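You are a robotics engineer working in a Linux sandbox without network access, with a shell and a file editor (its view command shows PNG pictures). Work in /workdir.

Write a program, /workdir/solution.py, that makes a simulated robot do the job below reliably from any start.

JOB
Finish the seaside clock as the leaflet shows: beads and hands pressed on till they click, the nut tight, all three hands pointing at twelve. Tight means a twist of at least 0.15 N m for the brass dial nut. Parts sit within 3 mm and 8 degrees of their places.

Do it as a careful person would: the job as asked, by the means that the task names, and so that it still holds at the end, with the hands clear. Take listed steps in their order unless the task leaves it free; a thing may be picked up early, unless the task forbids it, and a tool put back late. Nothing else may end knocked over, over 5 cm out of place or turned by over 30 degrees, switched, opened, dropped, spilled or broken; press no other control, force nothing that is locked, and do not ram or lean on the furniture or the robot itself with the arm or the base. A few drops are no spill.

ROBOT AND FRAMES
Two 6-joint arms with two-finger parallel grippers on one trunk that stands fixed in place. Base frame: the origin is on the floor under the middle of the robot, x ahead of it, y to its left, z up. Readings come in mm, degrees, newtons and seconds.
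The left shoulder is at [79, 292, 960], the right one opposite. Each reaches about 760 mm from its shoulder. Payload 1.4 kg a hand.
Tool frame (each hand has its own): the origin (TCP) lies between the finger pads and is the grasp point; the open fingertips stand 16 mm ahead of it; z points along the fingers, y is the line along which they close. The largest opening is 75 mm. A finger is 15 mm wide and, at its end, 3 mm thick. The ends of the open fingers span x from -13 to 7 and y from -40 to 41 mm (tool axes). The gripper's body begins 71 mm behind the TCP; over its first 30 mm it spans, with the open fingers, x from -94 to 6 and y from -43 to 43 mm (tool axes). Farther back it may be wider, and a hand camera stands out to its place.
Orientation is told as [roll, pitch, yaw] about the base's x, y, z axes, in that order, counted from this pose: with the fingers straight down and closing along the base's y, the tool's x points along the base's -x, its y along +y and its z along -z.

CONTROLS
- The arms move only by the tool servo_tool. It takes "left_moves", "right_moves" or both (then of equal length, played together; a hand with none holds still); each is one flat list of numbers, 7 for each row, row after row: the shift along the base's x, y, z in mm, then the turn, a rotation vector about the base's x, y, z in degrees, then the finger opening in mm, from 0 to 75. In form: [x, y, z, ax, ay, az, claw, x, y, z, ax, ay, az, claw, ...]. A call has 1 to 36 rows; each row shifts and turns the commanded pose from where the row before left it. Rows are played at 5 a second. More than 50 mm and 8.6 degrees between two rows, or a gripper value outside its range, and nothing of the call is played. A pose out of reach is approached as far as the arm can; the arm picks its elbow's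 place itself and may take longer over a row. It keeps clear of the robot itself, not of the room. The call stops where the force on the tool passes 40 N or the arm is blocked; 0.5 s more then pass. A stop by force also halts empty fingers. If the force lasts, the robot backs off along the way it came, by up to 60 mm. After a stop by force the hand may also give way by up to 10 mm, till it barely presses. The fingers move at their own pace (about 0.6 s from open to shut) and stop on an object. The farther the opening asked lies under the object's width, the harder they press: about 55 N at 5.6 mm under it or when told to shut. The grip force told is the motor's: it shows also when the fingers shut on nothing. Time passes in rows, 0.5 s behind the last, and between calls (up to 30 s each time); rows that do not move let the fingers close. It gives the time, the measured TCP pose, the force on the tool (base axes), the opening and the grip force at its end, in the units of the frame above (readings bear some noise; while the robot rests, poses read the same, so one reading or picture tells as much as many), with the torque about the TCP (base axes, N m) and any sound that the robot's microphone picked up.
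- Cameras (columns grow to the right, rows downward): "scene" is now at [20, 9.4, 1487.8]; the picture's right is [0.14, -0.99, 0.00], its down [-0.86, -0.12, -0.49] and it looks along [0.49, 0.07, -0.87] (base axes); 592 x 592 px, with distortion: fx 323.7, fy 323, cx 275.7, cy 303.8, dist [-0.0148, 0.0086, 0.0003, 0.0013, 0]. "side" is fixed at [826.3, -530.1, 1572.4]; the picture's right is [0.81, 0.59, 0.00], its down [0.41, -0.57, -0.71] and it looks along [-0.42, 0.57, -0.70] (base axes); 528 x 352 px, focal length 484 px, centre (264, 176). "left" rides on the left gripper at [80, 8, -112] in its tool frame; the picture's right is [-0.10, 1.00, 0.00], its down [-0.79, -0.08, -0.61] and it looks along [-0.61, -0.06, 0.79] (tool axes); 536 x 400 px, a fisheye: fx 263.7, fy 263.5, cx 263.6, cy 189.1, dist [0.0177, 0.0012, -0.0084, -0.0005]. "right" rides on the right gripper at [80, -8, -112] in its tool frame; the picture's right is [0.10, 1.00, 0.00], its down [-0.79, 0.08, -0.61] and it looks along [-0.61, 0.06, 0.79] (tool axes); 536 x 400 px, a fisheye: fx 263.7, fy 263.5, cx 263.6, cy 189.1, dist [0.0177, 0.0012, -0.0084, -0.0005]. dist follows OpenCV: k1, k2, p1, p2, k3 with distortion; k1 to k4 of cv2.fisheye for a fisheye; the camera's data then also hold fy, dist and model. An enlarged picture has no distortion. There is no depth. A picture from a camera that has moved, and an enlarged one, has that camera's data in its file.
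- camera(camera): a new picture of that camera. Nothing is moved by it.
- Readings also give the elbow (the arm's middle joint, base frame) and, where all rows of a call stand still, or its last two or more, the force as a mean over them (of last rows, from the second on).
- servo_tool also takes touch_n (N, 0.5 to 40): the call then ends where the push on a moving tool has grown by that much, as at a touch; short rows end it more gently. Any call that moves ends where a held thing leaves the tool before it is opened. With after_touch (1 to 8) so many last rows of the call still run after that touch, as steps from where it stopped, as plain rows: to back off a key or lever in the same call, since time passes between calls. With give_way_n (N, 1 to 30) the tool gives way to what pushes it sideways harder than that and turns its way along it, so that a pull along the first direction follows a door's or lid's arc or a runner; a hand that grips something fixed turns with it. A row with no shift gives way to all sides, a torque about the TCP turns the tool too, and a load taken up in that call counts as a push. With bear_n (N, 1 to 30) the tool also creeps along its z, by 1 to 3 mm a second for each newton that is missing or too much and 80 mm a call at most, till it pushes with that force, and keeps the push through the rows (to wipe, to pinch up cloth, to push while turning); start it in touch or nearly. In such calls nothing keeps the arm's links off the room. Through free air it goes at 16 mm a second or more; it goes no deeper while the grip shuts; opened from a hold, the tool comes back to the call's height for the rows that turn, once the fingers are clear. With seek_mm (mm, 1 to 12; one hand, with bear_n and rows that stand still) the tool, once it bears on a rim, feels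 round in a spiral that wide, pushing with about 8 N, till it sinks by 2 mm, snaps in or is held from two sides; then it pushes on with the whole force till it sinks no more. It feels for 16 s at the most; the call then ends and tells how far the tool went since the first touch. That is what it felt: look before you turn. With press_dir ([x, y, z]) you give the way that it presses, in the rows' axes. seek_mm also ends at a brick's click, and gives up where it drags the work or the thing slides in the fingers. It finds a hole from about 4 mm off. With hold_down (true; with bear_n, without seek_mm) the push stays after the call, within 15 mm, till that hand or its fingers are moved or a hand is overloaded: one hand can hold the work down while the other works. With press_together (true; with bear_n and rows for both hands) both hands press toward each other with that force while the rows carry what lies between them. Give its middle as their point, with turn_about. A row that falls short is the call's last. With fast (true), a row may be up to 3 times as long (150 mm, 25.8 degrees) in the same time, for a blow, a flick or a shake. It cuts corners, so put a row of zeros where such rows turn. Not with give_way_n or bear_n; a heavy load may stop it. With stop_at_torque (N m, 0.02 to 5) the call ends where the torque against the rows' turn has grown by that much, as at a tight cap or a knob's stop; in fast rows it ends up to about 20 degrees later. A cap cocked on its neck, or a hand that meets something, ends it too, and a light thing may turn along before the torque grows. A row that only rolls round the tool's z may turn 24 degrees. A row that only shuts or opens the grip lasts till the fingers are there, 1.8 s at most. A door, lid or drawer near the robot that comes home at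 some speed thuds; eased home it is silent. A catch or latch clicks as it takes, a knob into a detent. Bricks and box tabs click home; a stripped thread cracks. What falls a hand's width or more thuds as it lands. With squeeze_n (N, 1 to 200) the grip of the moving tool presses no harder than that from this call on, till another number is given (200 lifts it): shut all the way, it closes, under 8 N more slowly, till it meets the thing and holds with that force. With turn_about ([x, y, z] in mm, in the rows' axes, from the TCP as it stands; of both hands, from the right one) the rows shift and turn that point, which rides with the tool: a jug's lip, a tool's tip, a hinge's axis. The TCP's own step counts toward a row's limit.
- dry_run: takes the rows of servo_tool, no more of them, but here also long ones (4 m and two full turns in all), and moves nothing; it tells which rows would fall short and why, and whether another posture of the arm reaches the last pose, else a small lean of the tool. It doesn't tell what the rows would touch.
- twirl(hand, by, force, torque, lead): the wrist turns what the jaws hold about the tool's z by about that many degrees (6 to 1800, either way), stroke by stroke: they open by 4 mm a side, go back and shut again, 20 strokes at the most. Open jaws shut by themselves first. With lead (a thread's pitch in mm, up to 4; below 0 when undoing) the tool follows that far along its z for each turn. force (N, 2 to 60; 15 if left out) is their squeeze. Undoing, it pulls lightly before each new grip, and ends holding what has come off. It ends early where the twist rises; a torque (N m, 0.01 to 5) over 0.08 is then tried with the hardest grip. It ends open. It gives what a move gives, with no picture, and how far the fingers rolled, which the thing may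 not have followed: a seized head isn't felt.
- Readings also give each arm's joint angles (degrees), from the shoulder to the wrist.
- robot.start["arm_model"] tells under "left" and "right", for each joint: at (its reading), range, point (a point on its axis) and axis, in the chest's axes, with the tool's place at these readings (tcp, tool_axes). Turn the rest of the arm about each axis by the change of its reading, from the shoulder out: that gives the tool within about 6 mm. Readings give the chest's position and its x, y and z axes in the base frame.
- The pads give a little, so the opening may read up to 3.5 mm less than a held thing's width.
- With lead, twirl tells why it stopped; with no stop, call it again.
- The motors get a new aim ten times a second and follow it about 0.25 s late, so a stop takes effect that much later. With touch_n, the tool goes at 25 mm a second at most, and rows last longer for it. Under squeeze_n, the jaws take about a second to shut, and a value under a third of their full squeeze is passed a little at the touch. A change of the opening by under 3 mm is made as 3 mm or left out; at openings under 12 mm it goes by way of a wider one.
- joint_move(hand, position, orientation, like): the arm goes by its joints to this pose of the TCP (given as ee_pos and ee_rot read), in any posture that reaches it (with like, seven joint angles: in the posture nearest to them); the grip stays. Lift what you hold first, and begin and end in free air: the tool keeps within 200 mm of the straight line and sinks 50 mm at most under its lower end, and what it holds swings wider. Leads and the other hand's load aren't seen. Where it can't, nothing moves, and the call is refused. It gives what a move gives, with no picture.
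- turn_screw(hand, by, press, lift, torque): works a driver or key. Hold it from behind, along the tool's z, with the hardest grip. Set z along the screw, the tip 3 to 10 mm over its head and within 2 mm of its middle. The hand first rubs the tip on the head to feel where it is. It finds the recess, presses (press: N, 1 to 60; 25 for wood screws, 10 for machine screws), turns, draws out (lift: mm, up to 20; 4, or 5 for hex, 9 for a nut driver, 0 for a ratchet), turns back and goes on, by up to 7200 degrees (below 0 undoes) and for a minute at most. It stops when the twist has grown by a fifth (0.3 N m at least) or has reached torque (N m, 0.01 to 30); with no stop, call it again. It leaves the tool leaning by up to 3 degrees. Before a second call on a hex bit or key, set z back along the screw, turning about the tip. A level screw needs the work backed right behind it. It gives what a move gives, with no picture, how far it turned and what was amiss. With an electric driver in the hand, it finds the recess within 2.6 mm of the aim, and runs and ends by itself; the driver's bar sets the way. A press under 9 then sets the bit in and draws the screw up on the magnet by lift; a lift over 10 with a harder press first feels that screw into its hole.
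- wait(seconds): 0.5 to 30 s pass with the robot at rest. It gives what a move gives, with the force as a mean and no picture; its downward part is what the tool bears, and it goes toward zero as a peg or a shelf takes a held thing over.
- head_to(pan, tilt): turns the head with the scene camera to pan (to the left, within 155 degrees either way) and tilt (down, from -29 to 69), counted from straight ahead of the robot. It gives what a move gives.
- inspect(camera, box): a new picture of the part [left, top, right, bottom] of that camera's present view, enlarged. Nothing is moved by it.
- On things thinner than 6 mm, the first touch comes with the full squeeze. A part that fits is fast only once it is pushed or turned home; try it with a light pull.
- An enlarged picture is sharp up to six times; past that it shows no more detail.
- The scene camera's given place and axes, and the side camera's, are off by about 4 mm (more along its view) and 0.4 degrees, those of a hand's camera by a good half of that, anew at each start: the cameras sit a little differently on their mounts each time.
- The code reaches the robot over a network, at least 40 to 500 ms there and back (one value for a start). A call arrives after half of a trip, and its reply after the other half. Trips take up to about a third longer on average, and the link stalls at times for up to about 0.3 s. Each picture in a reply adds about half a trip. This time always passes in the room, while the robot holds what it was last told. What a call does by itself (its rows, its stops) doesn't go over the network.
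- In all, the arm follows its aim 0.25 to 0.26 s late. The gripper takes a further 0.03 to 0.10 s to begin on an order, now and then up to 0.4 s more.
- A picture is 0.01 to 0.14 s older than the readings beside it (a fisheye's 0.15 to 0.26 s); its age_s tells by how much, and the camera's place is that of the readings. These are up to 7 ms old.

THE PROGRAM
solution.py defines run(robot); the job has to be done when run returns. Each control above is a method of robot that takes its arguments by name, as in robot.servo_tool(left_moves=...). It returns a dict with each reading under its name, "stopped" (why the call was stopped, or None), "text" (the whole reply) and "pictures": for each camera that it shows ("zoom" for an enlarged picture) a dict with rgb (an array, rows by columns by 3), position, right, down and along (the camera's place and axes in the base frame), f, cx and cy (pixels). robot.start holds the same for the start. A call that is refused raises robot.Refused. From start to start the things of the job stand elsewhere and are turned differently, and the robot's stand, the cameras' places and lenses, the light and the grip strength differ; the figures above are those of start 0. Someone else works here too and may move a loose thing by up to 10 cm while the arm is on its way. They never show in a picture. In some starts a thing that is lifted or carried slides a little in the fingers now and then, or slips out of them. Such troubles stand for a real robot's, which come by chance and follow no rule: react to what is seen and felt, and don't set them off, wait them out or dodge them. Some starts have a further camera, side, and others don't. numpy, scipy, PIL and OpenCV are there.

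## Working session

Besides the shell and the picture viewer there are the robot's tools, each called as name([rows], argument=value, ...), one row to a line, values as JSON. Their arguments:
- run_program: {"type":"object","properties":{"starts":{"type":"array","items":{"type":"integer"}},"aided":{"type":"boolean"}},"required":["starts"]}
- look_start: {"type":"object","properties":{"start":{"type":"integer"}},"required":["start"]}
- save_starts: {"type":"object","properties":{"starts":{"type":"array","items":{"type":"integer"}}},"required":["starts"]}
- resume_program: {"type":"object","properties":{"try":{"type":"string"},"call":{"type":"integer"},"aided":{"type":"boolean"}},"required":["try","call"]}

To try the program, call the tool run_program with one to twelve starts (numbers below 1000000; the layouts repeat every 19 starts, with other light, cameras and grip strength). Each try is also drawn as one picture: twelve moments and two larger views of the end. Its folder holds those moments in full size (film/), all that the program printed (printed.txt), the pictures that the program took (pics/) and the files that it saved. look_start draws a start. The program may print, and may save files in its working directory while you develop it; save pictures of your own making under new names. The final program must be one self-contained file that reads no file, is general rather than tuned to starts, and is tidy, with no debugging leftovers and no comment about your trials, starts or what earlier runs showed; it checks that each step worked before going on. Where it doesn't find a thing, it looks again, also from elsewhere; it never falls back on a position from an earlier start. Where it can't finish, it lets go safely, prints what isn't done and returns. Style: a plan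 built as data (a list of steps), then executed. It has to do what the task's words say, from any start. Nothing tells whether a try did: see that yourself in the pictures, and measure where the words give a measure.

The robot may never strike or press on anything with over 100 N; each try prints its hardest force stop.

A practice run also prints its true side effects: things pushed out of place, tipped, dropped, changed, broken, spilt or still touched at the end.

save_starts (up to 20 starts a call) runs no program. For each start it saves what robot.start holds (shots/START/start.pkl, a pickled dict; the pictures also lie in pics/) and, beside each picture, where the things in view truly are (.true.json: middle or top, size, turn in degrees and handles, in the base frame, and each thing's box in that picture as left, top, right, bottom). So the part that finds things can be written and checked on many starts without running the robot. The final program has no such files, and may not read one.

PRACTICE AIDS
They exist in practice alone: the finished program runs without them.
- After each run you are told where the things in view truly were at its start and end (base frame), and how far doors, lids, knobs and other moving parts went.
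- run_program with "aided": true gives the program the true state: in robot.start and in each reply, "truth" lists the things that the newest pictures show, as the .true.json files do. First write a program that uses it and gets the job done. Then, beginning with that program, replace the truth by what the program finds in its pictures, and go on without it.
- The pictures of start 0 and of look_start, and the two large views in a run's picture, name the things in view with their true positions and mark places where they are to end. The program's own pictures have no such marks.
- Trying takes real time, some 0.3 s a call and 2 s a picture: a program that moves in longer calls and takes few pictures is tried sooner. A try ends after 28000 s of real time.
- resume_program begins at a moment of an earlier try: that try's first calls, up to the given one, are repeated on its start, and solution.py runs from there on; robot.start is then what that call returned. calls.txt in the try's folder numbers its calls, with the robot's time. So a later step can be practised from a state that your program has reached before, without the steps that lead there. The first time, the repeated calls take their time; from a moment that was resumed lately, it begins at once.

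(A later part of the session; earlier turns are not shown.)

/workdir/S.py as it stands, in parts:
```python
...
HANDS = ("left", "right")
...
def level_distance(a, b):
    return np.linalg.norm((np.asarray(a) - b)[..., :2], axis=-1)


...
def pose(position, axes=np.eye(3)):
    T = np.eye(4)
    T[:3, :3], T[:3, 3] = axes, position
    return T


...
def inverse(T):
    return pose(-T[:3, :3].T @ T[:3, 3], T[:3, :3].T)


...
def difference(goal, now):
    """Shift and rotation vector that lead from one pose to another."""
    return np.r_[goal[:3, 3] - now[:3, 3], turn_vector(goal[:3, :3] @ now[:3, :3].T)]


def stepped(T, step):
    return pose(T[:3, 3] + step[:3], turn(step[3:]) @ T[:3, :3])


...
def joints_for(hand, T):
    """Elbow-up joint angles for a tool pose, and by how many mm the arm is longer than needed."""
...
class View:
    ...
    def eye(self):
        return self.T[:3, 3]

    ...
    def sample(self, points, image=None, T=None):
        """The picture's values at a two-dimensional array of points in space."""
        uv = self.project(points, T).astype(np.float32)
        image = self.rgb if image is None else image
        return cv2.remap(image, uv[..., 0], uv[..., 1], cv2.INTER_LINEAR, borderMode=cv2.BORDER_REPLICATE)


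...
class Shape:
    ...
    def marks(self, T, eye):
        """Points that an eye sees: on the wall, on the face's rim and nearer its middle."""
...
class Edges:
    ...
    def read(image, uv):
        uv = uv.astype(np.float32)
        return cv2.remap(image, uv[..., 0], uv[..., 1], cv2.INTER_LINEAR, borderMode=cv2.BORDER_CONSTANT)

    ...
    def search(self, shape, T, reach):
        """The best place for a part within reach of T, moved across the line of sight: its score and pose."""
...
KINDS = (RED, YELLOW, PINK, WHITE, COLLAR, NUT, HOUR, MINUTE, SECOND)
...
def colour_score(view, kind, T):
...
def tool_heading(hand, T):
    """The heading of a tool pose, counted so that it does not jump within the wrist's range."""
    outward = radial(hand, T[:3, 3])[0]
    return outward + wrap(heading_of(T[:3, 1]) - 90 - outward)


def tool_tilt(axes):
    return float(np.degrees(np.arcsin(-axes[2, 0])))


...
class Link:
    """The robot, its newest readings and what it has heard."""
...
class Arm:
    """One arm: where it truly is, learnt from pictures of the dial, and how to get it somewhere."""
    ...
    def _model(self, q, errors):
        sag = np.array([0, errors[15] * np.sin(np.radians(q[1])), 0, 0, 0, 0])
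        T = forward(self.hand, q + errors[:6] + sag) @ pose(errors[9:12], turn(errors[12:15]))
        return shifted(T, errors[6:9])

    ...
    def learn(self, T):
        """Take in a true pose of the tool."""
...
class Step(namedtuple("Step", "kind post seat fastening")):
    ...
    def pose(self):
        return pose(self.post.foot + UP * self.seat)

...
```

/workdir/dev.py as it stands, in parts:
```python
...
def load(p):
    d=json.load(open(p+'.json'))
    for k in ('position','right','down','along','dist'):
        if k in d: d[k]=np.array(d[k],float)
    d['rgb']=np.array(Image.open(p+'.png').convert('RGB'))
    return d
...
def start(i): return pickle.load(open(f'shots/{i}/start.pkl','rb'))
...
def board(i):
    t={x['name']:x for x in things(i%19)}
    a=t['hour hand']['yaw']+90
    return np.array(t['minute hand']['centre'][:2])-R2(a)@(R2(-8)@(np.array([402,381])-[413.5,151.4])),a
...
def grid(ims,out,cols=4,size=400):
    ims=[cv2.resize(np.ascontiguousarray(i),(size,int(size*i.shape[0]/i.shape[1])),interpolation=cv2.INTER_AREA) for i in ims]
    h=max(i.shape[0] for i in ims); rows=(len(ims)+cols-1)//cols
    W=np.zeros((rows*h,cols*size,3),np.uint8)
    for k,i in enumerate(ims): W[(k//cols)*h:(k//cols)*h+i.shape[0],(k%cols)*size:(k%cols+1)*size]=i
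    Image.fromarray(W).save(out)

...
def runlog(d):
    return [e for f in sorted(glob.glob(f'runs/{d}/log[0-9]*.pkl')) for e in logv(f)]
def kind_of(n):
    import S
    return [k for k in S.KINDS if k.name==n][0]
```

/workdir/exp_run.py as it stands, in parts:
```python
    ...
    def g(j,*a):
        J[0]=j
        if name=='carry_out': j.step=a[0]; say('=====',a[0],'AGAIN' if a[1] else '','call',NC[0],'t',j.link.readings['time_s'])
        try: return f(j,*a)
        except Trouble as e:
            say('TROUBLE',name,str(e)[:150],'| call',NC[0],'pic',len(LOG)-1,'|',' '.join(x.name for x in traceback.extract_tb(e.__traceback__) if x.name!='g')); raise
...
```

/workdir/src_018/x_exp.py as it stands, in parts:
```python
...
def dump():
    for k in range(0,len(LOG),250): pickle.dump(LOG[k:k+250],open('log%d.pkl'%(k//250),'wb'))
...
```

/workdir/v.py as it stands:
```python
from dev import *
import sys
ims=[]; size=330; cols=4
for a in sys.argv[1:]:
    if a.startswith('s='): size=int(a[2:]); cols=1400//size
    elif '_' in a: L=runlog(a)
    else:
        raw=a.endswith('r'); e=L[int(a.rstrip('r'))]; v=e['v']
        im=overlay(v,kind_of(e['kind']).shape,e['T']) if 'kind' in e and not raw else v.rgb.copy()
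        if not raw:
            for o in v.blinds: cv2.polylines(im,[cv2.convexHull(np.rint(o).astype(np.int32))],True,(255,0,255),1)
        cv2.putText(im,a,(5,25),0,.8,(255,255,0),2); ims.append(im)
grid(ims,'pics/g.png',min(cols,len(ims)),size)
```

View /workdir/pics/g.png

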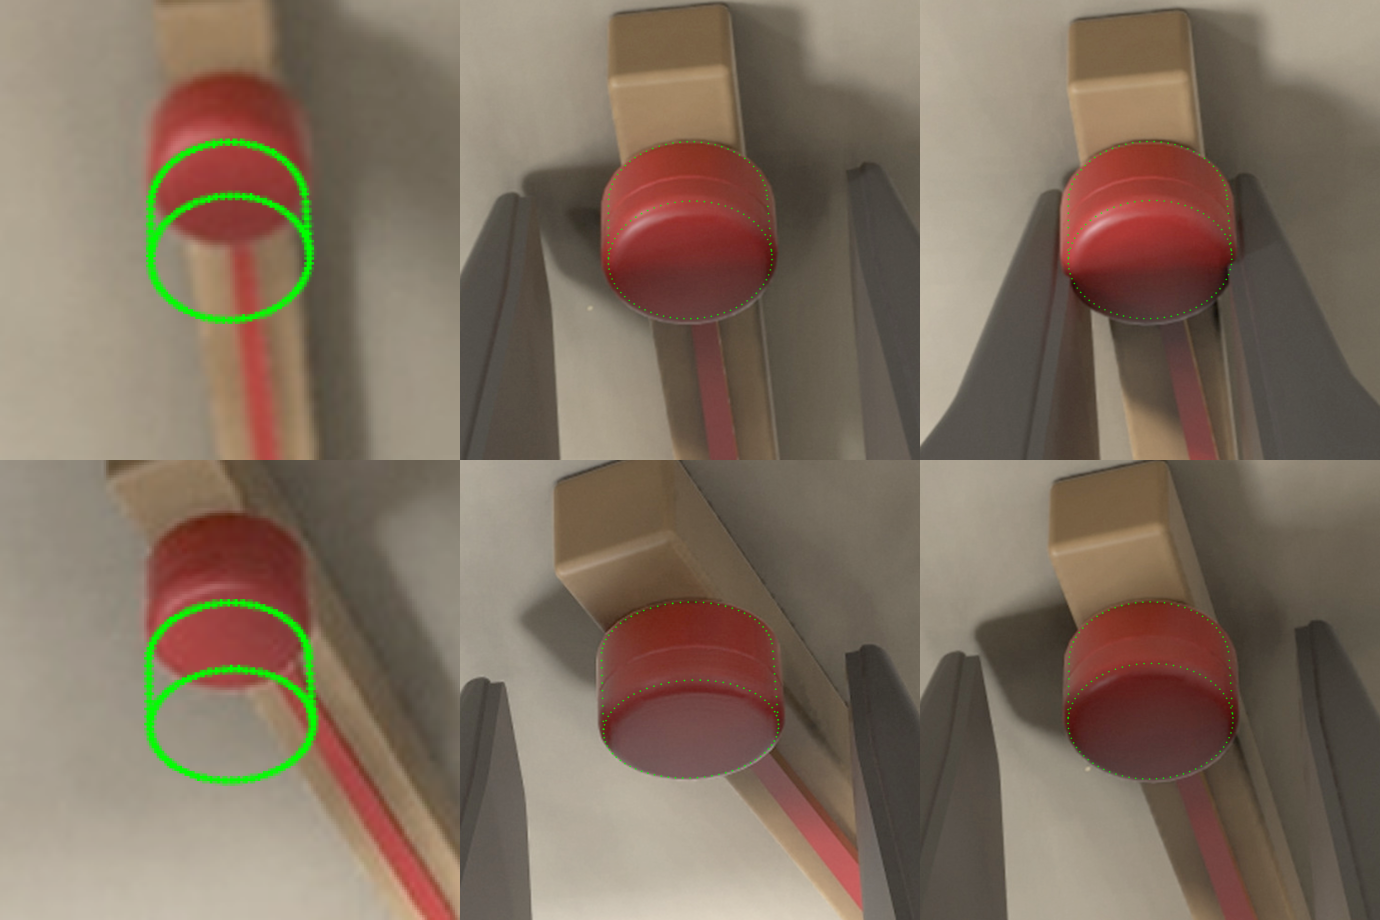

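```bash
cd /workdir && sed -n '278,304p' runs/019_start42/log.txt | cut -c1-180; ls runs/019_start42/film; python3 - <<'E'
from dev import *
from S import *
np.set_printoptions(suppress=True,precision=0,linewidth=250)
for d,ks in (('019_start42',(207,235,236)),('019_start38',range(483,488)),('019_start46',range(448,453))):
    L=runlog(d)
    for k in ks:
        e=L[k]
        if 'tool' in e: print(d,k,e['hand'],e['tool'][:3,3],tool_heading(e['hand'],e['tool']).__round__(),round(tool_tilt(e['tool'])),joints_for(e['hand'],e['tool']))
L=runlog('019_start42')
ims=[np.array(Image.open(sorted(glob.glob(f'runs/019_start{s}/film/*'))[-1]).convert('RGB')) for s in (42,38,46)]
ks=[k for k in range(185,208) if L[k]['tag']=='tile' and level_distance(L[k]['P'],np.array([364,-47,0]))<130]
print(ks)
grid(ims+[L[k]['v'].rgb for k in ks[:2]]+[L[236]['v'].rgb],'pics/g.png',3,466)
E
```

```text
 note c0.96 n0.81 w0.71 w0.68 w0.65 w0.61 p0.61 m0.55 s0.54 h0.53
find pink bead s0.61 lean0 hd-50 [359.8 -41.8 751. ]
way left cost 1.3 hd -49 tilt 20 pinch None direct 0.9s
examine 193 pink bead s0.61 lean0 hd-50 [359.8 -41.8 751. ] -> None
 note c0.96 n0.81 w0.72 w0.68 w0.65 w0.61 m0.55 s0.54 h0.54
 note c0.96 n0.81 w0.72 w0.68 w0.65 w0.61 m0.55 s0.54 h0.54
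 note c0.96 n0.81 w0.72 w0.68 w0.65 w0.61 m0.55 s0.54 h0.54
 note c0.96 n0.81 w0.72 w0.68 w0.65 w0.61 m0.55 s0.54 h0.54
 PEER_AT call 481
TROUBLE carry_out the right arm was stopped: right hand out of reach, approached as far as the arm can | call 482 pic 207 | carry_out fetch find searches peer_at travel trace _send
RECOVER call 482
 note c0.96 n0.81 w0.72 w0.69 w0.65 w0.62 p0.60 m0.55 s0.54 h0.54
===== the pink bead on the pin at 11 AGAIN call 497 t 530.8
 sight 218 True [-0.3 -0.8  0.3  0.  -0.1 -0. ] 
 refit 220 -0.03 [ 0.2  0.3  0.  -0.2 -0.3  0. ] tool [10.6 -0.4 30.8] w 28.8
on_post None
find pink bead s0.60 lean0 hd-45 [359.9 -41.9 751. ]
way left cost 1.3 hd -49 tilt 20 pinch None direct 1.1s
examine 221 pink bead s0.60 lean0 hd-45 [359.9 -41.9 751. ] -> None
 note c0.96 n0.81 w0.72 w0.69 w0.65 w0.62 m0.55 s0.54 h0.54
 note c0.96 n0.81 w0.72 w0.69 w0.65 w0.62 m0.55 s0.54 h0.54
 note c0.96 n0.81 w0.72 w0.69 w0.65 w0.62 m0.55 s0.54 h0.54
 note c0.96 n0.81 w0.72 w0.69 w0.65 w0.62 m0.55 s0.54 h0.54
 PEER_AT call 518
  note c0.96 n0.81 w0.72 w0.69 w0.65 w0.62 m0.55 s0.54 h0.54
 PEER_AT call 520
TROUBLE carry_out the right arm was stopped: right hand out of reach, approached as far as the arm can | call 521 pic 236 | carry_out fetch find searches peer_at travel trace _send
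00_0s.png
01_19s.png
02_56s.png
03_82s.png
04_104s.png
05_135s.png
06_191s.png
07_237s.png
08_294s.png
09_362s.png
10_505s.png
11_593s.png
019_start42 236 right [ 199. -342.  830.] 23 -4 (array([ -7.,  -5., 147.,  41.,  -1.,  30.]), np.float64(311.2595150047105))
019_start38 483 right [ 277. -283.  816.] 4 7 (array([  4.,   4., 140.,  29.,   1.,  -0.]), np.float64(282.6400357822427))
019_start38 484 right [ 262. -184.  821.] 30 8 (array([ 30.,   6., 137.,  30.,  -1.,  -0.]), np.float64(269.8915970430025))
019_start38 485 right [252. -73. 822.] 50 8 (array([ 50.,  18., 121.,  33.,   0.,   0.]), np.float64(209.82877415533585))
019_start38 486 right [242.  41. 821.] 62 8 (array([62., 35., 96., 41., -0.,  0.]), np.float64(126.61036792473271))
019_start38 487 left [222. 190. 821.] 4 -5 (array([-26.,   9., 136.,  40.,  -2.,  30.]), np.float64(265.80909865273327))
019_start46 448 right [ 311. -340.  816.] -9 7 (array([ -9.,  11., 131.,  30.,   0.,   0.]), np.float64(248.54790647566637))
019_start46 449 right [ 288. -236.  821.] 16 8 (array([ 16.,   7., 136.,  30.,  -0.,  -0.]), np.float64(264.9992544166279))
019_start46 450 right [ 275. -130.  822.] 39 8 (array([ 38.,  13., 127.,  32.,   0.,   0.]), np.float64(231.36516204522383))
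019_start46 451 right [259. -19. 819.] 55 8 (array([ 55.,  27., 108.,  37.,   0.,   0.]), np.float64(166.3229768830883))
019_start46 452 left [230. 151. 816.] -41 6 (array([-41.,   7., 137.,  30.,  -0.,   0.]), np.float64(271.8412216042502))
[185, 195, 196]
```

View /workdir/pics/g.png

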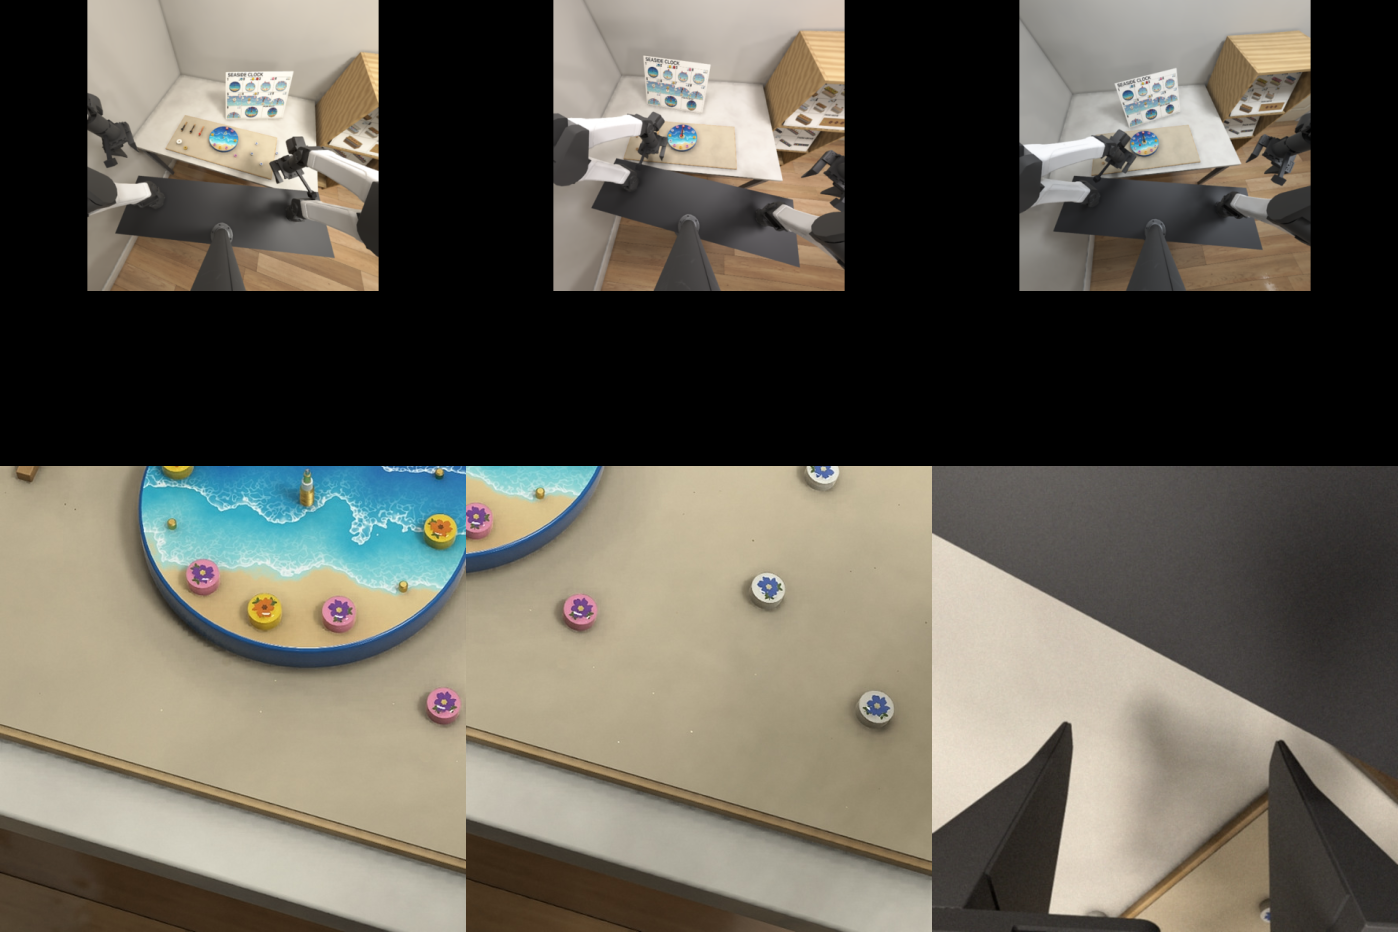

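```bash
cd /workdir && sed -n '462,499p;608,652p' runs/019_start45/log.txt | cut -c1-150; sed -n '692,703p' runs/019_start46/log.txt | cut -c1-150; python3 v.py 019_start42 193r 221r 019_start45 280 282 371 373 s=460
```

```text
 on_post [ 0.1  0.  -0.1  1.  -1.2 -0.1]
 sight 264 True [-0.3 -0.1 -0.5 -0.   0.1  0.1] 
 refit 266 0.82 [ 0.1 -0.  -0.9  0.4 -1.  -0. ] tool [12.8  0.5 39.2] w 29.2
on_post [ 0.1 -0.  -0.3  0.6 -0.9 -0. ]
===== the collar on the arbor  call 764 t 757.1
find collar s0.95 lean0 hd-79 [412.7 171.4 758. ]
way left cost 1.4 hd -20 tilt 24 pinch None direct 0.9s
 correct 0.0
examine 267 collar s0.95 lean0 hd-79 [412.7 171.4 758. ] -> collar s0.74 lean0 hd-180 [410.8 174.9 758. ]
settle True 2 [0.4 0.5 0.4]
refit 268 0.68 [-0.2 -0.8 -0.6  0.3  0.4  0.2] tool [ 5.6 -1.4 18.9] w 44.8
refit 269 0.59 [ 0.3  0.9 -0.3  0.   0.2  0.3] tool [ 5.7  0.1 18.9] w 30.8
THREAD call 775
 sight 270 True [ 0.6 -0.4 -2.2  0.4  0.6 -0. ] DIAL MOVED [ 6.1 -3.7  0.   0.   0.  -0.1]
 refit 271 0.64 [ 0.1 -0.1 -0.   0.   0.3  0. ] tool [ 5.7  0.  19. ] w 30.8
 settle False 4 [ 0.8 -0.9  3.2]
 sight 272 True [ 1.3  0.2  0.3 -0.1 -0.  -0.2] 
 settle True 7 [-0.1 -0.1  0.3]
 press 3 [-0.6 -0.2 -1.6] [-2.08, 2.36, 4.08]
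 sight 273 True [ 1.2 -0.1  1.5 -0.  -0.2 -0. ] 
 refit 274 0.57 [ 0.2 -0.2 -0.1 -0.3  0.1  0. ] tool [ 5.5  0.  19.2] w 30.8
 press 0 [ 1.1 -0.2  1. ] [-3.19, 3.3, 0.44]
 sight 275 True [-0.7  0.3 -2.4  0.1  0.2  0.2] 
 refit 277 0.64 [ 0.2  0.1 -0.8  0.3  0.2  0.1] tool [ 9.5 -0.  32.9] w 42.8
on_post [ 0.2  0.2 -0.6  0.3  0.3  0.1]
===== the nut on the arbor  call 801 t 803.8
find nut s0.75 lean0 hd-56 [395.4 124.5 751. ]
way right cost 1.1 hd 52 tilt 20 pinch None direct 1.2s
examine 278 nut s0.75 lean0 hd-56 [395.4 124.5 751. ] -> nut s0.79 lean0 hd-45 [395.3 126.  751. ]
settle True 3 [ 0.1  0.3 -0.2]
refit 279 0.64 [ 1.   0.9  0.2  0.1 -0.  -0.1] tool [ 3.5 -0.4 18.6] w 36.0
refit 280 0.53 [-0.5  0.1  0.1  0.   0.  -0. ] tool [ 3.7  0.2 18.4] w 22.6
THREAD call 813
 sight 281 True [ 0.1  0.2 -0.2 -0.1  0.1 -0. ] DIAL MOVED [-7.   6.4  0.   0.   0.   0.5]
 refit 282 0.43 [-0.2 -0.1  0.2  0.1  0.1 -0. ] tool [ 3.8  0.1 18.2] w 22.6
TROUBLE carry_out the nut has shifted in the fingers | call 816 pic 282 | carry_out thread
RECOVER call 816
 note s0.65 h0.59 m0.57
  refit 350 0.44 [ 0.1 -0.1 -1.2 -0.9 -0.1 -0. ] tool [ 0.2 -0.5 26.6] w 34.8
 on_post [ 0.1 -0.  -4.4 -0.9 -0.3 -0. ]
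 settle True 2 [-0.4 -0.9 -0.3]
  press 10.0 [-0.7 -0.2  4.3] [2.12, 1.8, 12.26]
  press 0 [-0.7  1.1  5.4] [-5.67, -2.19, 0.09]
  sight 351 True [-0.4  0.6  0.  -0.1 -0.1 -0.2] 
  refit 353 0.47 [ 0.  -0.1 -0.7 -0.8 -0.1 -0. ] tool [ 3.   0.4 26.1] w 33.2
 on_post [ 0.  -0.1 -4.7 -0.8 -0.2 -0. ]
 settle True 5 [0.2 0.6 0.8]
  press 10.0 [-0.8  0.1  4.3] [0.71, 0.09, 12.0]
  STOPPED stopped in row 15 (right hand): the torque grew by the amount asked; the commanded pose is now the measured one
  sight 354 True [ 1.8 -2.7  0.6  0.1 -0.4  1.4] DIAL MOVED [ 1.  -0.8  0.   0.   0.   1.6]
  press 10.0 [ 1.6 -1.1  2.6] [-5.85, -2.12, 11.35]
  press 0 [ 1.7 -1.1  3.4] [0.68, -0.05, 0.99]
 twist 0.41
  sight 355 True [-0.5  0.8  0.4  0.1  0.   0.2] 
  refit 357 0.33 [-0.1 -0.   1.2 -0.   0.1 -0. ] tool [ 2.6 -0.2 18. ] w 33.2
 on_post [-0.1 -0.  -4.8 -0.   0.1 -0. ]
 sight 358 True [-0.3 -0.2 -0.6 -0.   0.   0. ] 
 refit 360 0.35 [-0.  -0.  -0.9 -0.2 -0.1 -0. ] tool [ 2.   1.6 35.6] w 33.2
on_post [-0.  -0.  -4.5 -0.2 -0.1 -0. ]
===== the hour hand on the arbor  call 1083 t 1341.1
find hour hand s0.59 lean0 hd-9 [510.6 182.  759. ]
way left cost 2.2 hd -18 tilt 24 pinch None direct 0.5s
 correct 5.6
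examine 361 hour hand s0.59 lean0 hd-9 [510.6 182.  759. ] -> hour hand s0.66 lean0 hd-8 [507.4 184.8 759. ]
settle True 1 [-0.2  0.2  0.3]
refit 362 0.65 [ 4.1 -2.7  0.3  0.  -0.1 -0.1] tool [ 0.6 -1.5 20. ] w 26.8
settle False 4 [ 0.4 -0.4 -0.7]
refit 363 0.64 [-0.  -0.1  0.3  0.  -0.1 -0.1] tool [ 5.2  0.2 16.8] w 26.8
refit 364 0.59 [-0.6 -0.3  0.2 -0.1 -0.1 -0.1] tool [ 5.3 -0.3 16.4] w 13.0
THREAD call 1098
 sight 365 True [ 0.1  0.3 -1.1 -0.3  0.1 -0. ] DIAL MOVED [ 6.8 -3.1  0.   0.   0.  -0.1]
 refit 366 0.61 [-0.3  0.2  0.2 -0.8 -0.6  0. ] tool [ 5.5 -0.3 16.1] w 13.0
 settle False 4 [-0.7  1.  -3.6]
 sight 367 True [ 1.1 -0.6  0.   0.1 -0.1 -0.2] 
 settle False 10 [ 0.3  0.2 -0. ]
 press 3 [ 2.2 -3.3 14. ] [4.68, -5.34, 1.07]
 sight 368 True [ 0.   2.8  0.3 -0.   0.   0.5] 
 refit 369 0.42 [-0.2  0.1  0.2  0.2 -0.7  0. ] tool [ 5.6 -0.3 15.8] w 13.0
 press 0 [ 2.6 -1.  14.7] [4.52, -4.74, -0.08]
CLICK call 1123
  sight 370 True [-0.3 -0.1 -0.5  0.   0.1 -0.1] 
  refit 372 0.45 [-0.2 -0.   0.7  0.5  2.9 -0.1] tool [ 6.9  0.5 11.7] w 25.2
 on_post [-0.2 -0.   1.3  0.1  2.9 -0.1]
 settle True 4 [ 0.3 -0.3  0.4]
 press 6 [-0.2  0.8 20.9] [-2.66, 1.04, 5.74]
 press 9 [-0.   1.1 19.9] [0.85, -1.28, 9.73]
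  HEARD snap
 press 12 [ 0.   1.1 18.5] [-1.09, 0.01, 12.28]
 press 0 [ 0.1  0.7 20.3] [-1.06, -0.23, 0.61]
  sight 392 True [-0.3 -0.2 -0.2 -0.   0.1 -0. ] 
  refit 394 0.64 [-0.1 -0.1  0.5 -0.3  0.4 -0. ] tool [ 4.3  0.4 18.5] w 24.9
 on_post [-0.1 -0.  -0.5 -0.2  0.4 -0. ]
 off_twelve 395 3.4
 sight 396 True [-0.2  0.2 -0.2 -0.  -0.   0. ] 
 refit 398 0.58 [-0.1 -0.   0.5 -0.4  0.4 -0. ] tool [ 9.2  0.6 38.7] w 71.8
```

View /workdir/pics/g.png

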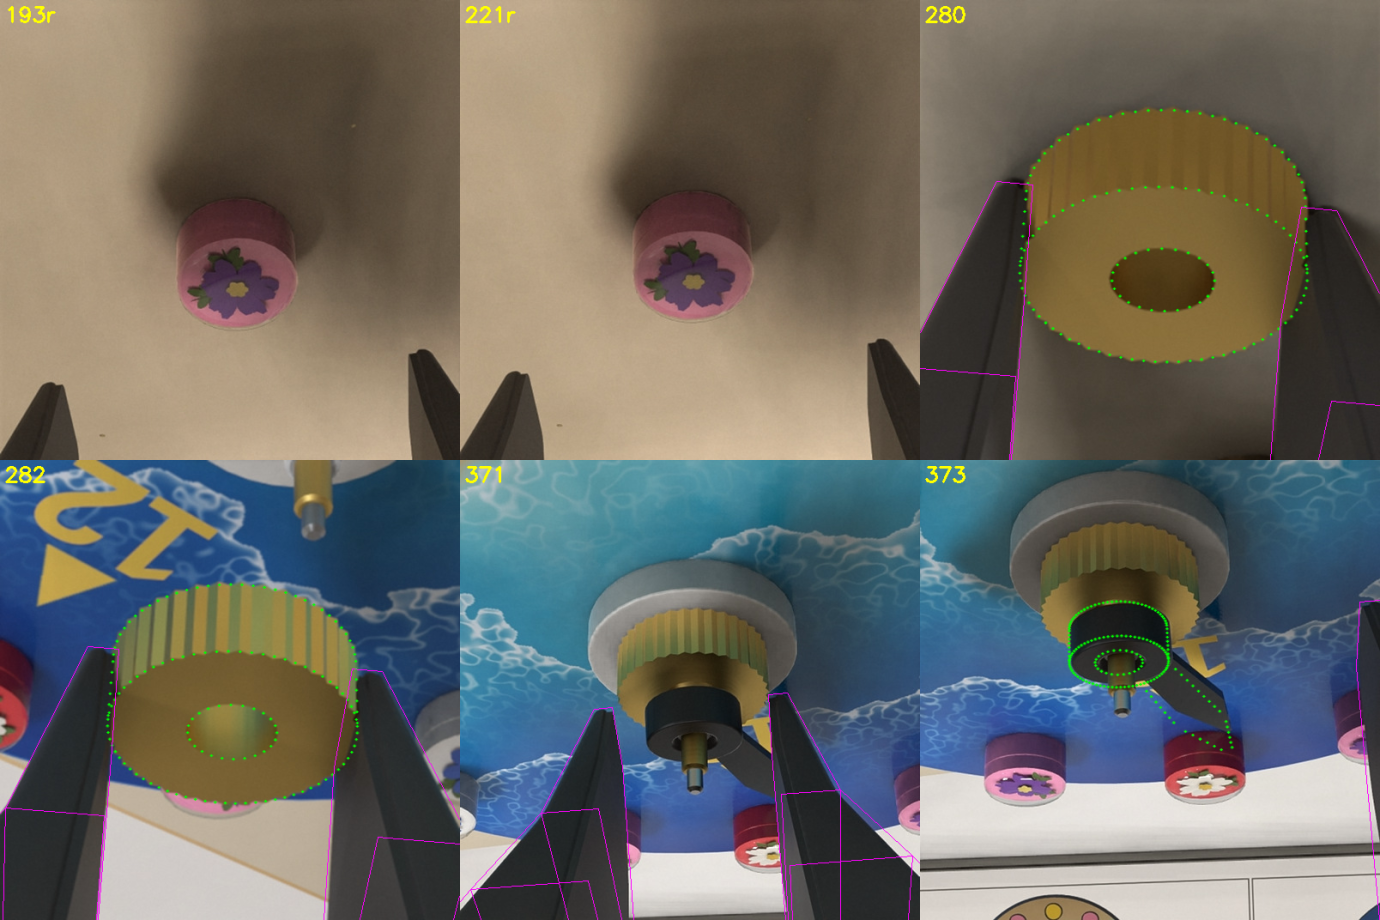

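```bash
cd /workdir && grep -h errors runs/019*/log.txt; cat > t10.py <<'E'
from dev import *
from S import *
import re,sys
np.set_printoptions(suppress=True,precision=2,linewidth=250)
D=[]
for d in ('019_start38','019_start42','019_start45','019_start46','018_start5','018_start0','015_start1','015_start5','015_start0','015_start3'):
    L=runlog(d); lines=open(f'runs/{d}/log.txt').read().split('\n')
    for i,l in enumerate(lines):
        m=re.match(r'( *)refit (\d+) ([\d.]+).* w ([\d.]+)',l)
        if not m or float(m[3])<.4: continue
        e=L[int(m[2])]; k=kind_of(e['kind']); v=e['v']; T=e['T']
        post=lines[i+1].strip().startswith('on_post')
        if float(m[4])<2*k.shape.radius+5 or (post and i%3): continue
        g=[np.median(v.sample(p[None])[0],0) if len(p) else np.full(3,np.nan) for p in k.shape.marks(T,v.eye)]
        D.append(dict(d=d,k=int(m[2]),kind=k.name,post=post,g=np.array(g),light=np.percentile(v.rgb[::8,::8].max(-1),70),up=T[2,2],cs={o.name[0]:colour_score(v,o,T) for o in KINDS if o.shape is k.shape}))
pickle.dump(D,open('col.pkl','wb'))
for k in KINDS:
  for post in (False,True):
    X=[x for x in D if x['kind']==k.name and x['post']==post and x['up']>.9]
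    if not X: continue
    G=np.log(np.array([x['g'] for x in X])+4); H=G-G.mean(-1,keepdims=True); uv=np.stack([H[...,0]-H[...,2],H[...,1]*1.5],-1)
    own=np.log(np.array(k.colour)+4.);own-=own.mean()
    c=np.array([x['cs'][k.name[0]] for x in X]); wrong=sum(max(x['cs'],key=x['cs'].get)!=k.name[0] for x in X)
    sh=np.array([x['g'][:2].max(-1)/x['light']/(max(k.colour)/200) for x in X])
    print(k.name,'post' if post else 'pick',len(X),'cs min/10/50',np.percentile(c,[0,10,50]),'wrong',wrong,'own',np.array([own[0]-own[2],own[1]*1.5]),'hue',np.nanmean(uv,0).ravel(),'sd',np.nanstd(uv,0).ravel(),'shade',np.nanmin(sh,0),np.nanmax(sh,0))
E
python3 t10.py
```

```text
errors left [-0.7  0.   0.9  1.9  2.5 -0.1 15.5  2.6 -0.6 -1.8 -0.1 -2.1 -0.2 -0.3  0.  -0.2] dial [418.3 155.8 773.4]
errors right [ 0.7  0.3  0.1 -1.3 -1.8  0.4  0.8  4.1  1.1 -0.9 -0.1 -1.   0.6 -0.2 -0.   0.3] dial [418.3 155.8 773.4]
errors left [ 0.7 -0.4  0.8 -0.5 -2.3 -2.9 -3.2  5.5  0.3 -0.2  1.  -0.6 -0.5 -0.2  0.   0.2] dial [472.8  41.7 773.4]
errors right [-0.4 -0.3  0.8 -0.7  1.4  1.9 -3.2  4.4  1.2 -0.3 -0.  -0.8  0.1 -0.1 -0.   0.3] dial [472.8  41.7 773.4]
errors left [ 0.1  1.2 -0.3  6.2  0.3  0.3 20.3 -3.  -1.  -2.   1.5  1.  -0.4 -0.1 -0.   0.1] dial [ 476.2 -111.2  773.4]
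errors right [ 0.2  0.1 -0.2 -1.6 -0.4 -1.8 -8.2 -6.3 -0.9 -1.4 -0.7 -2.1  0.5  0.2  0.   0.1] dial [ 476.2 -111.2  773.4]
errors left [-1.3  0.   0.5  0.8  3.5 -2.1 -0.9 -6.8 -0.6 -1.9  0.7 -2.1 -0.2 -0.1  0.  -0. ] dial [436.9  99.4 773.4]
errors right [-0.4  0.4  0.2  2.6  0.5  2.1  2.9 -2.1  0.5 -0.2 -0.2 -0.4  0.4 -0.  -0.   0.2] dial [436.9  99.4 773.4]
red bead pick 10 cs min/10/50 [0.43 0.46 0.55] wrong 0 own [ 1.34 -0.67] hue [ 1.03 -0.42  0.43 -0.18  0.12  0.01] sd [0.16 0.05 0.2  0.13 0.08 0.01] shade [0.48 0.54] [0.95 1.01]
red bead post 6 cs min/10/50 [0.38 0.38 0.5 ] wrong 0 own [ 1.34 -0.67] hue [ 0.88 -0.87  0.65 -0.28  0.19  0.02] sd [0.02 0.05 0.22 0.1  0.06 0.01] shade [0.38 0.78] [0.65 1.02]
yellow bead pick 19 cs min/10/50 [0.35 0.42 0.55] wrong 0 own [1.5  0.57] hue [ 1.22  0.41  0.64  0.18  0.87 -0.02] sd [0.14 0.05 0.22 0.09 0.2  0.04] shade [0.5  0.53] [0.96 0.99]
yellow bead post 13 cs min/10/50 [0.38 0.45 0.81] wrong 0 own [1.5  0.57] hue [1.11 0.41 0.91 0.29 1.07 0.04] sd [0.2  0.06 0.29 0.13 0.26 0.05] shade [0.55 0.64] [1.03 1.15]
pink bead pick 29 cs min/10/50 [0.51 0.54 0.61] wrong 0 own [ 0.26 -0.4 ] hue [ 0.37 -0.29  0.23 -0.18 -0.07 -0.27] sd [0.09 0.05 0.09 0.05 0.13 0.09] shade [0.49 0.6 ] [0.95 1.05]
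pink bead post 5 cs min/10/50 [0.64 0.68 0.78] wrong 0 own [ 0.26 -0.4 ] hue [ 0.28 -0.36  0.25 -0.25 -0.15 -0.41] sd [0.13 0.04 0.07 0.09 0.09 0.12] shade [0.49 0.74] [1.01 1.04]
white bead pick 22 cs min/10/50 [0.58 0.61 0.79] wrong 0 own [0.03 0.  ] hue [ 0.16  0.02  0.08  0.01 -0.36 -0.09] sd [0.07 0.02 0.08 0.01 0.14 0.02] shade [0.58 0.6 ] [0.76 0.89]
white bead post 9 cs min/10/50 [0.7  0.73 0.89] wrong 0 own [0.03 0.  ] hue [-0.05  0.01  0.08  0.02 -0.48 -0.11] sd [0.07 0.02 0.04 0.01 0.21 0.03] shade [0.6  0.68] [0.85 1.2 ]
collar pick 9 cs min/10/50 [0.74 0.85 0.93] wrong 0 own [0.03 0.  ] hue [0.17 0.01 0.08 0.   0.09 0.  ] sd [0.06 0.02 0.06 0.01 0.06 0.02] shade [0.5  0.51] [0.8  0.88]
nut pick 8 cs min/10/50 [0.84 0.84 0.98] wrong 0 own [1.03 0.28] hue [0.95 0.21 0.82 0.19 0.81 0.19] sd [0.09 0.03 0.07 0.02 0.08 0.02] shade [0.79 1.  ] [1.21 1.32]
nut post 24 cs min/10/50 [0.91 0.92 0.95] wrong 0 own [1.03 0.28] hue [0.75 0.19 0.87 0.19 0.87 0.19] sd [0.08 0.02 0.09 0.01 0.08 0.01] shade [0.87 0.78] [1.33 1.33]
hour hand pick 5 cs min/10/50 [0.54 0.57 0.64] wrong 0 own [-0.11 -0.03] hue [ 0.29  0.01  0.08  0.    0.08 -0.  ] sd [0.04 0.01 0.04 0.01 0.03 0.01] shade [0.74 0.71] [0.95 1.3 ]
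hour hand post 5 cs min/10/50 [0.5  0.5  0.54] wrong 0 own [-0.11 -0.03] hue [ 0.16  0.02  0.1  -0.    0.11 -0.  ] sd [0.15 0.05 0.05 0.01 0.06 0.01] shade [0.45 0.72] [0.78 1.26]
minute hand pick 5 cs min/10/50 [0.53 0.55 0.62] wrong 0 own [-0.11 -0.03] hue [ 0.35  0.02  0.09 -0.01  0.1  -0.01] sd [0.05 0.01 0.03 0.01 0.03 0.01] shade [0.62 0.68] [0.99 1.54]
minute hand post 4 cs min/10/50 [0.71 0.73 0.81] wrong 0 own [-0.11 -0.03] hue [-0.06  0.02  0.09 -0.02  0.1  -0.02] sd [0.02 0.02 0.04 0.01 0.05 0.01] shade [0.53 0.73] [0.81 1.26]
second hand pick 27 cs min/10/50 [0.23 0.34 0.74] wrong 0 own [ 1.41 -0.71] hue [ 1.11 -0.46  0.86 -0.39  0.85 -0.39] sd [0.21 0.05 0.26 0.13 0.31 0.15] shade [0.47 0.49] [0.98 1.  ]
```

```bash
cd /workdir && cat > t11.py <<'E'
from dev import *
from S import *
import sys
np.set_printoptions(suppress=True,precision=1,linewidth=250)
d,hand=sys.argv[1:3]
class R: pass
r=R(); r.start=start(0); a=Arm(Link(r),hand); last=None
for i,(h,q,T,lead) in enumerate(pickle.load(open(f'runs/{d}/sights.pkl','rb'))):
    if h!=hand: continue
    a.links=q; m=difference(T,a._model(q,a.errors)); n=len(a.sightings); a.learn(T)
    if last is None or np.abs(q-last).max()>8: print(i,q.round(),m,'L' if len(a.sightings)>n else '',difference(T,a._model(q,a.errors))[:3])
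    last=q
print(a.errors)
E
python3 t11.py 019_start45 left | head -24
```

```text
0 [-45.  47.  60.  58.   0.   1.] [  4.9  17.5 -10.5   5.6   4.4   0.5] L [0.4 0.  0.4]
1 [-46.   4. 120.  25.  -1.   1.] [ 2.4 -1.  -2.6  0.9  1.2 -0.4] L [ 0.2 -0.6  0.9]
2 [-46.  33.  85.  45.   3.  25.] [ 2.9  1.   2.1 -0.2 -0.1  0.3] L [2.2 0.5 0.5]
3 [-20.  26.  92.  45. -12. -49.] [ 1.7 -2.   3.3 -0.3 -0.   0.1] L [ 0.4 -0.4  2.9]
4 [ -1.   2. 122.  45. -20. -79.] [ 1.3 -1.   2.  -0.3 -0.2  0.5] L [ 0.4 -0.5  0.5]
98 [-46.  59.  47.  41.  -1.   0.] [ 0.6 -0.4 -2.2  0.4  0.6  0. ] L [ 0.3 -0.3 -0.6]
127 [-48.  61.  45.  44.  12.  28.] [ 0.1  0.3 -1.  -0.3  0.1  0. ] L [ 0.1  0.2 -0.7]
131 [-47.  62.  49.  37.   6.  16.] [ 1.7  1.5 -0.6 -0.   0.2  0.2] L [ 1.4  1.2 -0.3]
[ 0.2  0.7  0.2  6.   0.3  0.3 22.2 -4.3 -0.1 -1.   1.1  1.1 -0.3 -0.  -0.   0.5]
```

```bash
cd /workdir && cat > t12.py <<'E'
from dev import *
from S import *
import sys,re
np.set_printoptions(suppress=True,precision=1,linewidth=250)
class R: pass
r=R(); r.start=start(0)
DATA=[]
for d in sorted(glob.glob('runs/*/sights.pkl')):
    d=d.split('/')[1]; log=open(f'runs/{d}/log.txt').read()
    m=re.search(r'errors.*dial \[(.*)\]',log)
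    if not m: continue
    mine=np.array(m[1].split(),float); c,_=board(int(d.split('start')[1]))
    S_=pickle.load(open(f'runs/{d}/sights.pkl','rb')); sl=[l for l in log.split('\n') if re.match(r' *sight \d+ True',l) or l.startswith('RECOVER')]
    M=np.eye(4); out=[]; k=0
    for l in sl:
        if l.startswith('RECOVER'): M=np.eye(4); continue
        if 'DIAL MOVED' in l:
            st=np.array(l.split('DIAL MOVED')[1].strip(' []').split(),float); D=M@pose(mine); M=stepped(D,st)@inverse(pose(mine))
        h,q,T,lead=S_[k]; k+=1; out.append((h,q,inverse(M)@T,lead))
    for hand in HANDS:
        X=[]
        for h,q,T,lead in out:
            if h==hand and all(np.abs(q-x[0]).max()>8 for x in X): X.append((q,T))
        DATA.append((d,hand,mine[:2]-c,X))
pickle.dump(DATA,open('armdata.pkl','wb'))
for d,hand,sh,X in DATA:
    a=Arm(Link(r),hand); print(d,hand,len(X),'frame',sh)
    for SP in (Arm.SPREAD,np.array([2.]*6+[10,10,4]+[15]*3+[3]*3+[.5])):
        sc=np.array([.7]*3+[.15]*3)
        f=lambda e:np.concatenate([difference(T,a._model(q,e))/sc for q,T in X]+[e/SP])
        s=least_squares(f,np.zeros(16),loss='soft_l1',x_scale=SP); res=s.fun[:-16].reshape(-1,6)*sc
        print('    ',s.x,'rms',np.sqrt((res**2).mean(0)).round(2))
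E
python3 t12.py
```

```text
018_start0 left 10 frame [-1.  0.]
     [-0.5 -0.1  1.6  1.3  2.6  0.2 11.  -2.8  0.8 -1.  -0.4 -2.6 -0.2 -0.   0.  -0.2] rms [0.3 0.2 0.4 0.1 0.2 0.1]
     [-0.5 -0.1  1.7  1.1  2.5  0.1 11.3 -2.6  1.  -1.1 -0.6 -3.4 -0.2 -0.  -0.1 -0.2] rms [0.3 0.3 0.3 0.1 0.2 0.1]
018_start0 right 5 frame [-1.  0.]
     [ 0.8  0.2  0.2 -1.4 -1.9  0.5 -3.9  0.1  1.  -0.8 -0.2 -1.2  0.6 -0.4 -0.   0.3] rms [0.5 0.3 1.1 0.1 0.1 0.1]
     [ 0.7  0.5  0.1 -1.5 -1.8  0.2 -5.3  0.4 -1.3 -2.  -1.2 -4.9  0.6 -0.4 -0.4  0.3] rms [0.3 0.3 1.1 0.1 0.1 0.1]
018_start5 left 8 frame [-4.9 -5.4]
     [ 0.1  0.1  0.4  1.9 -0.   2.3  4.8 -2.   0.9 -0.4  0.6 -0.1 -0.5 -0.4 -0.   0.3] rms [0.9 0.5 0.7 0.1 0.1 0.1]
     [ 0.   0.2  0.3  1.9 -0.1  0.7  4.9 -1.4  0.8 -0.8 -0.7 -0.3 -0.5 -0.4 -1.7  0.2] rms [0.9 0.5 0.7 0.1 0.1 0.1]
018_start5 right 9 frame [-4.9 -5.4]
     [-0.1 -0.4 -0.1  1.5 -1.4 -2.5 -1.8 -1.4 -1.7  0.4  0.2  0.7 -0.  -0.1  0.   0.3] rms [0.8 0.9 0.7 0.2 0.1 0.3]
     [-0.1 -0.5 -0.2  1.6 -1.4 -0.7 -1.3 -1.7 -0.1  1.   1.9  2.6 -0.  -0.2  1.8  0.4] rms [0.8 0.9 0.8 0.2 0.1 0.3]
019_start38 left 21 frame [4.8 4.4]
     [-0.6 -0.6  1.1  2.1  2.6 -0.3 16.9  1.  -1.8 -1.   0.  -1.6 -0.1 -0.   0.   0.2] rms [0.6 0.6 0.3 0.2 0.2 0.1]
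     [-0.6 -0.5  1.1  2.1  2.6 -0.1 16.9  1.1 -2.1 -1.1  0.2 -1.9 -0.1 -0.   0.2  0.2] rms [0.6 0.6 0.3 0.2 0.2 0.1]
019_start38 right 7 frame [4.8 4.4]
     [ 0.6  0.2  0.2 -1.3 -1.7  0.6  1.   5.6  0.5 -0.4 -0.1 -1.7  0.6 -0.2 -0.   0.3] rms [0.5 0.6 1.1 0.1 0.1 0.2]
     [ 0.5  0.2  0.2 -1.3 -1.7  0.2  0.9  5.7 -0.8 -0.9 -0.5 -3.2  0.6 -0.2 -0.4  0.3] rms [0.5 0.6 1.1 0.1 0.1 0.2]
019_start42 left 7 frame [-2.5  3.4]
     [ 0.7 -0.5  0.8 -0.5 -2.4 -2.9 -3.1  5.9  0.4 -0.4  0.8 -0.5 -0.5 -0.1  0.   0.4] rms [0.4 0.4 0.8 0.1 0.1 0.1]
     [ 0.7 -0.5  0.7 -0.5 -2.4 -0.9 -3.3  6.  -0.3 -0.8  2.5 -1.  -0.5 -0.2  2.1  0.3] rms [0.4 0.4 0.8 0.1 0.1 0.1]
019_start42 right 11 frame [-2.5  3.4]
     [-0.5 -0.4  1.  -0.8  1.3  2.1 -2.4  6.   0.7  0.5 -0.3 -1.5  0.1 -0.  -0.   0.4] rms [0.5 0.3 0.7 0.1 0.1 0.1]
     [-0.5 -0.4  1.1 -0.9  1.3  0.6 -2.2  6.2 -0.1  0.3 -1.3 -2.5  0.1 -0.1 -1.5  0.4] rms [0.4 0.3 0.7 0.1 0.1 0.1]
019_start45 left 9 frame [ 2.3 -6.3]
     [  0.4   1.2  -2.2   8.    0.2  -0.1  13.8  -5.3 -13.7  -2.8   5.2  -4.5  -0.2   0.   -0.    0.4] rms [2.  0.9 1.3 0.1 0.2 0.9]
     [  0.3   1.1  -2.5   8.3   0.2  -0.   14.1  -4.3 -21.4  -5.4   4.8 -10.2  -0.3  -0.   -0.1   0.4] rms [1.5 0.8 1.3 0.1 0.2 0.9]
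019_start45 right 22 frame [ 2.3 -6.3]
     [ 0.3 -0.2  0.4 -2.  -0.4 -1.9 -6.  -6.8  0.5 -0.4 -0.1 -1.9  0.5  0.3  0.   0.3] rms [0.3 0.4 0.5 0.1 0.2 0.3]
     [ 0.3 -0.2  0.4 -2.  -0.4 -0.6 -5.9 -6.9  0.2 -0.5  0.9 -2.3  0.5  0.3  1.4  0.3] rms [0.3 0.4 0.5 0.1 0.2 0.3]
019_start46 left 16 frame [-2.6 -4.5]
     [-1.5 -0.2  1.2  0.1  3.5 -2.1  0.5 -6.   0.9 -1.4  0.  -2.3 -0.2  0.1  0.   0.1] rms [0.4 0.3 0.3 0.2 0.2 0.4]
     [-1.5 -0.2  1.2  0.1  3.5 -0.6  0.6 -5.9  0.5 -1.5  1.1 -2.8 -0.2  0.1  1.5  0.1] rms [0.3 0.3 0.3 0.2 0.2 0.3]
019_start46 right 14 frame [-2.6 -4.5]
     [-0.5  0.3 -0.1  3.   0.5  2.3  3.  -2.4 -0.8 -0.4  0.1 -0.4  0.5  0.  -0.   0.3] rms [0.4 0.3 1.  0.1 0.1 0.1]
     [-0.5  0.3 -0.1  3.   0.6  0.7  3.1 -2.6 -1.  -0.6 -1.  -0.7  0.5  0.  -1.6  0.3] rms [0.4 0.3 1.  0.1 0.1 0.1]
```

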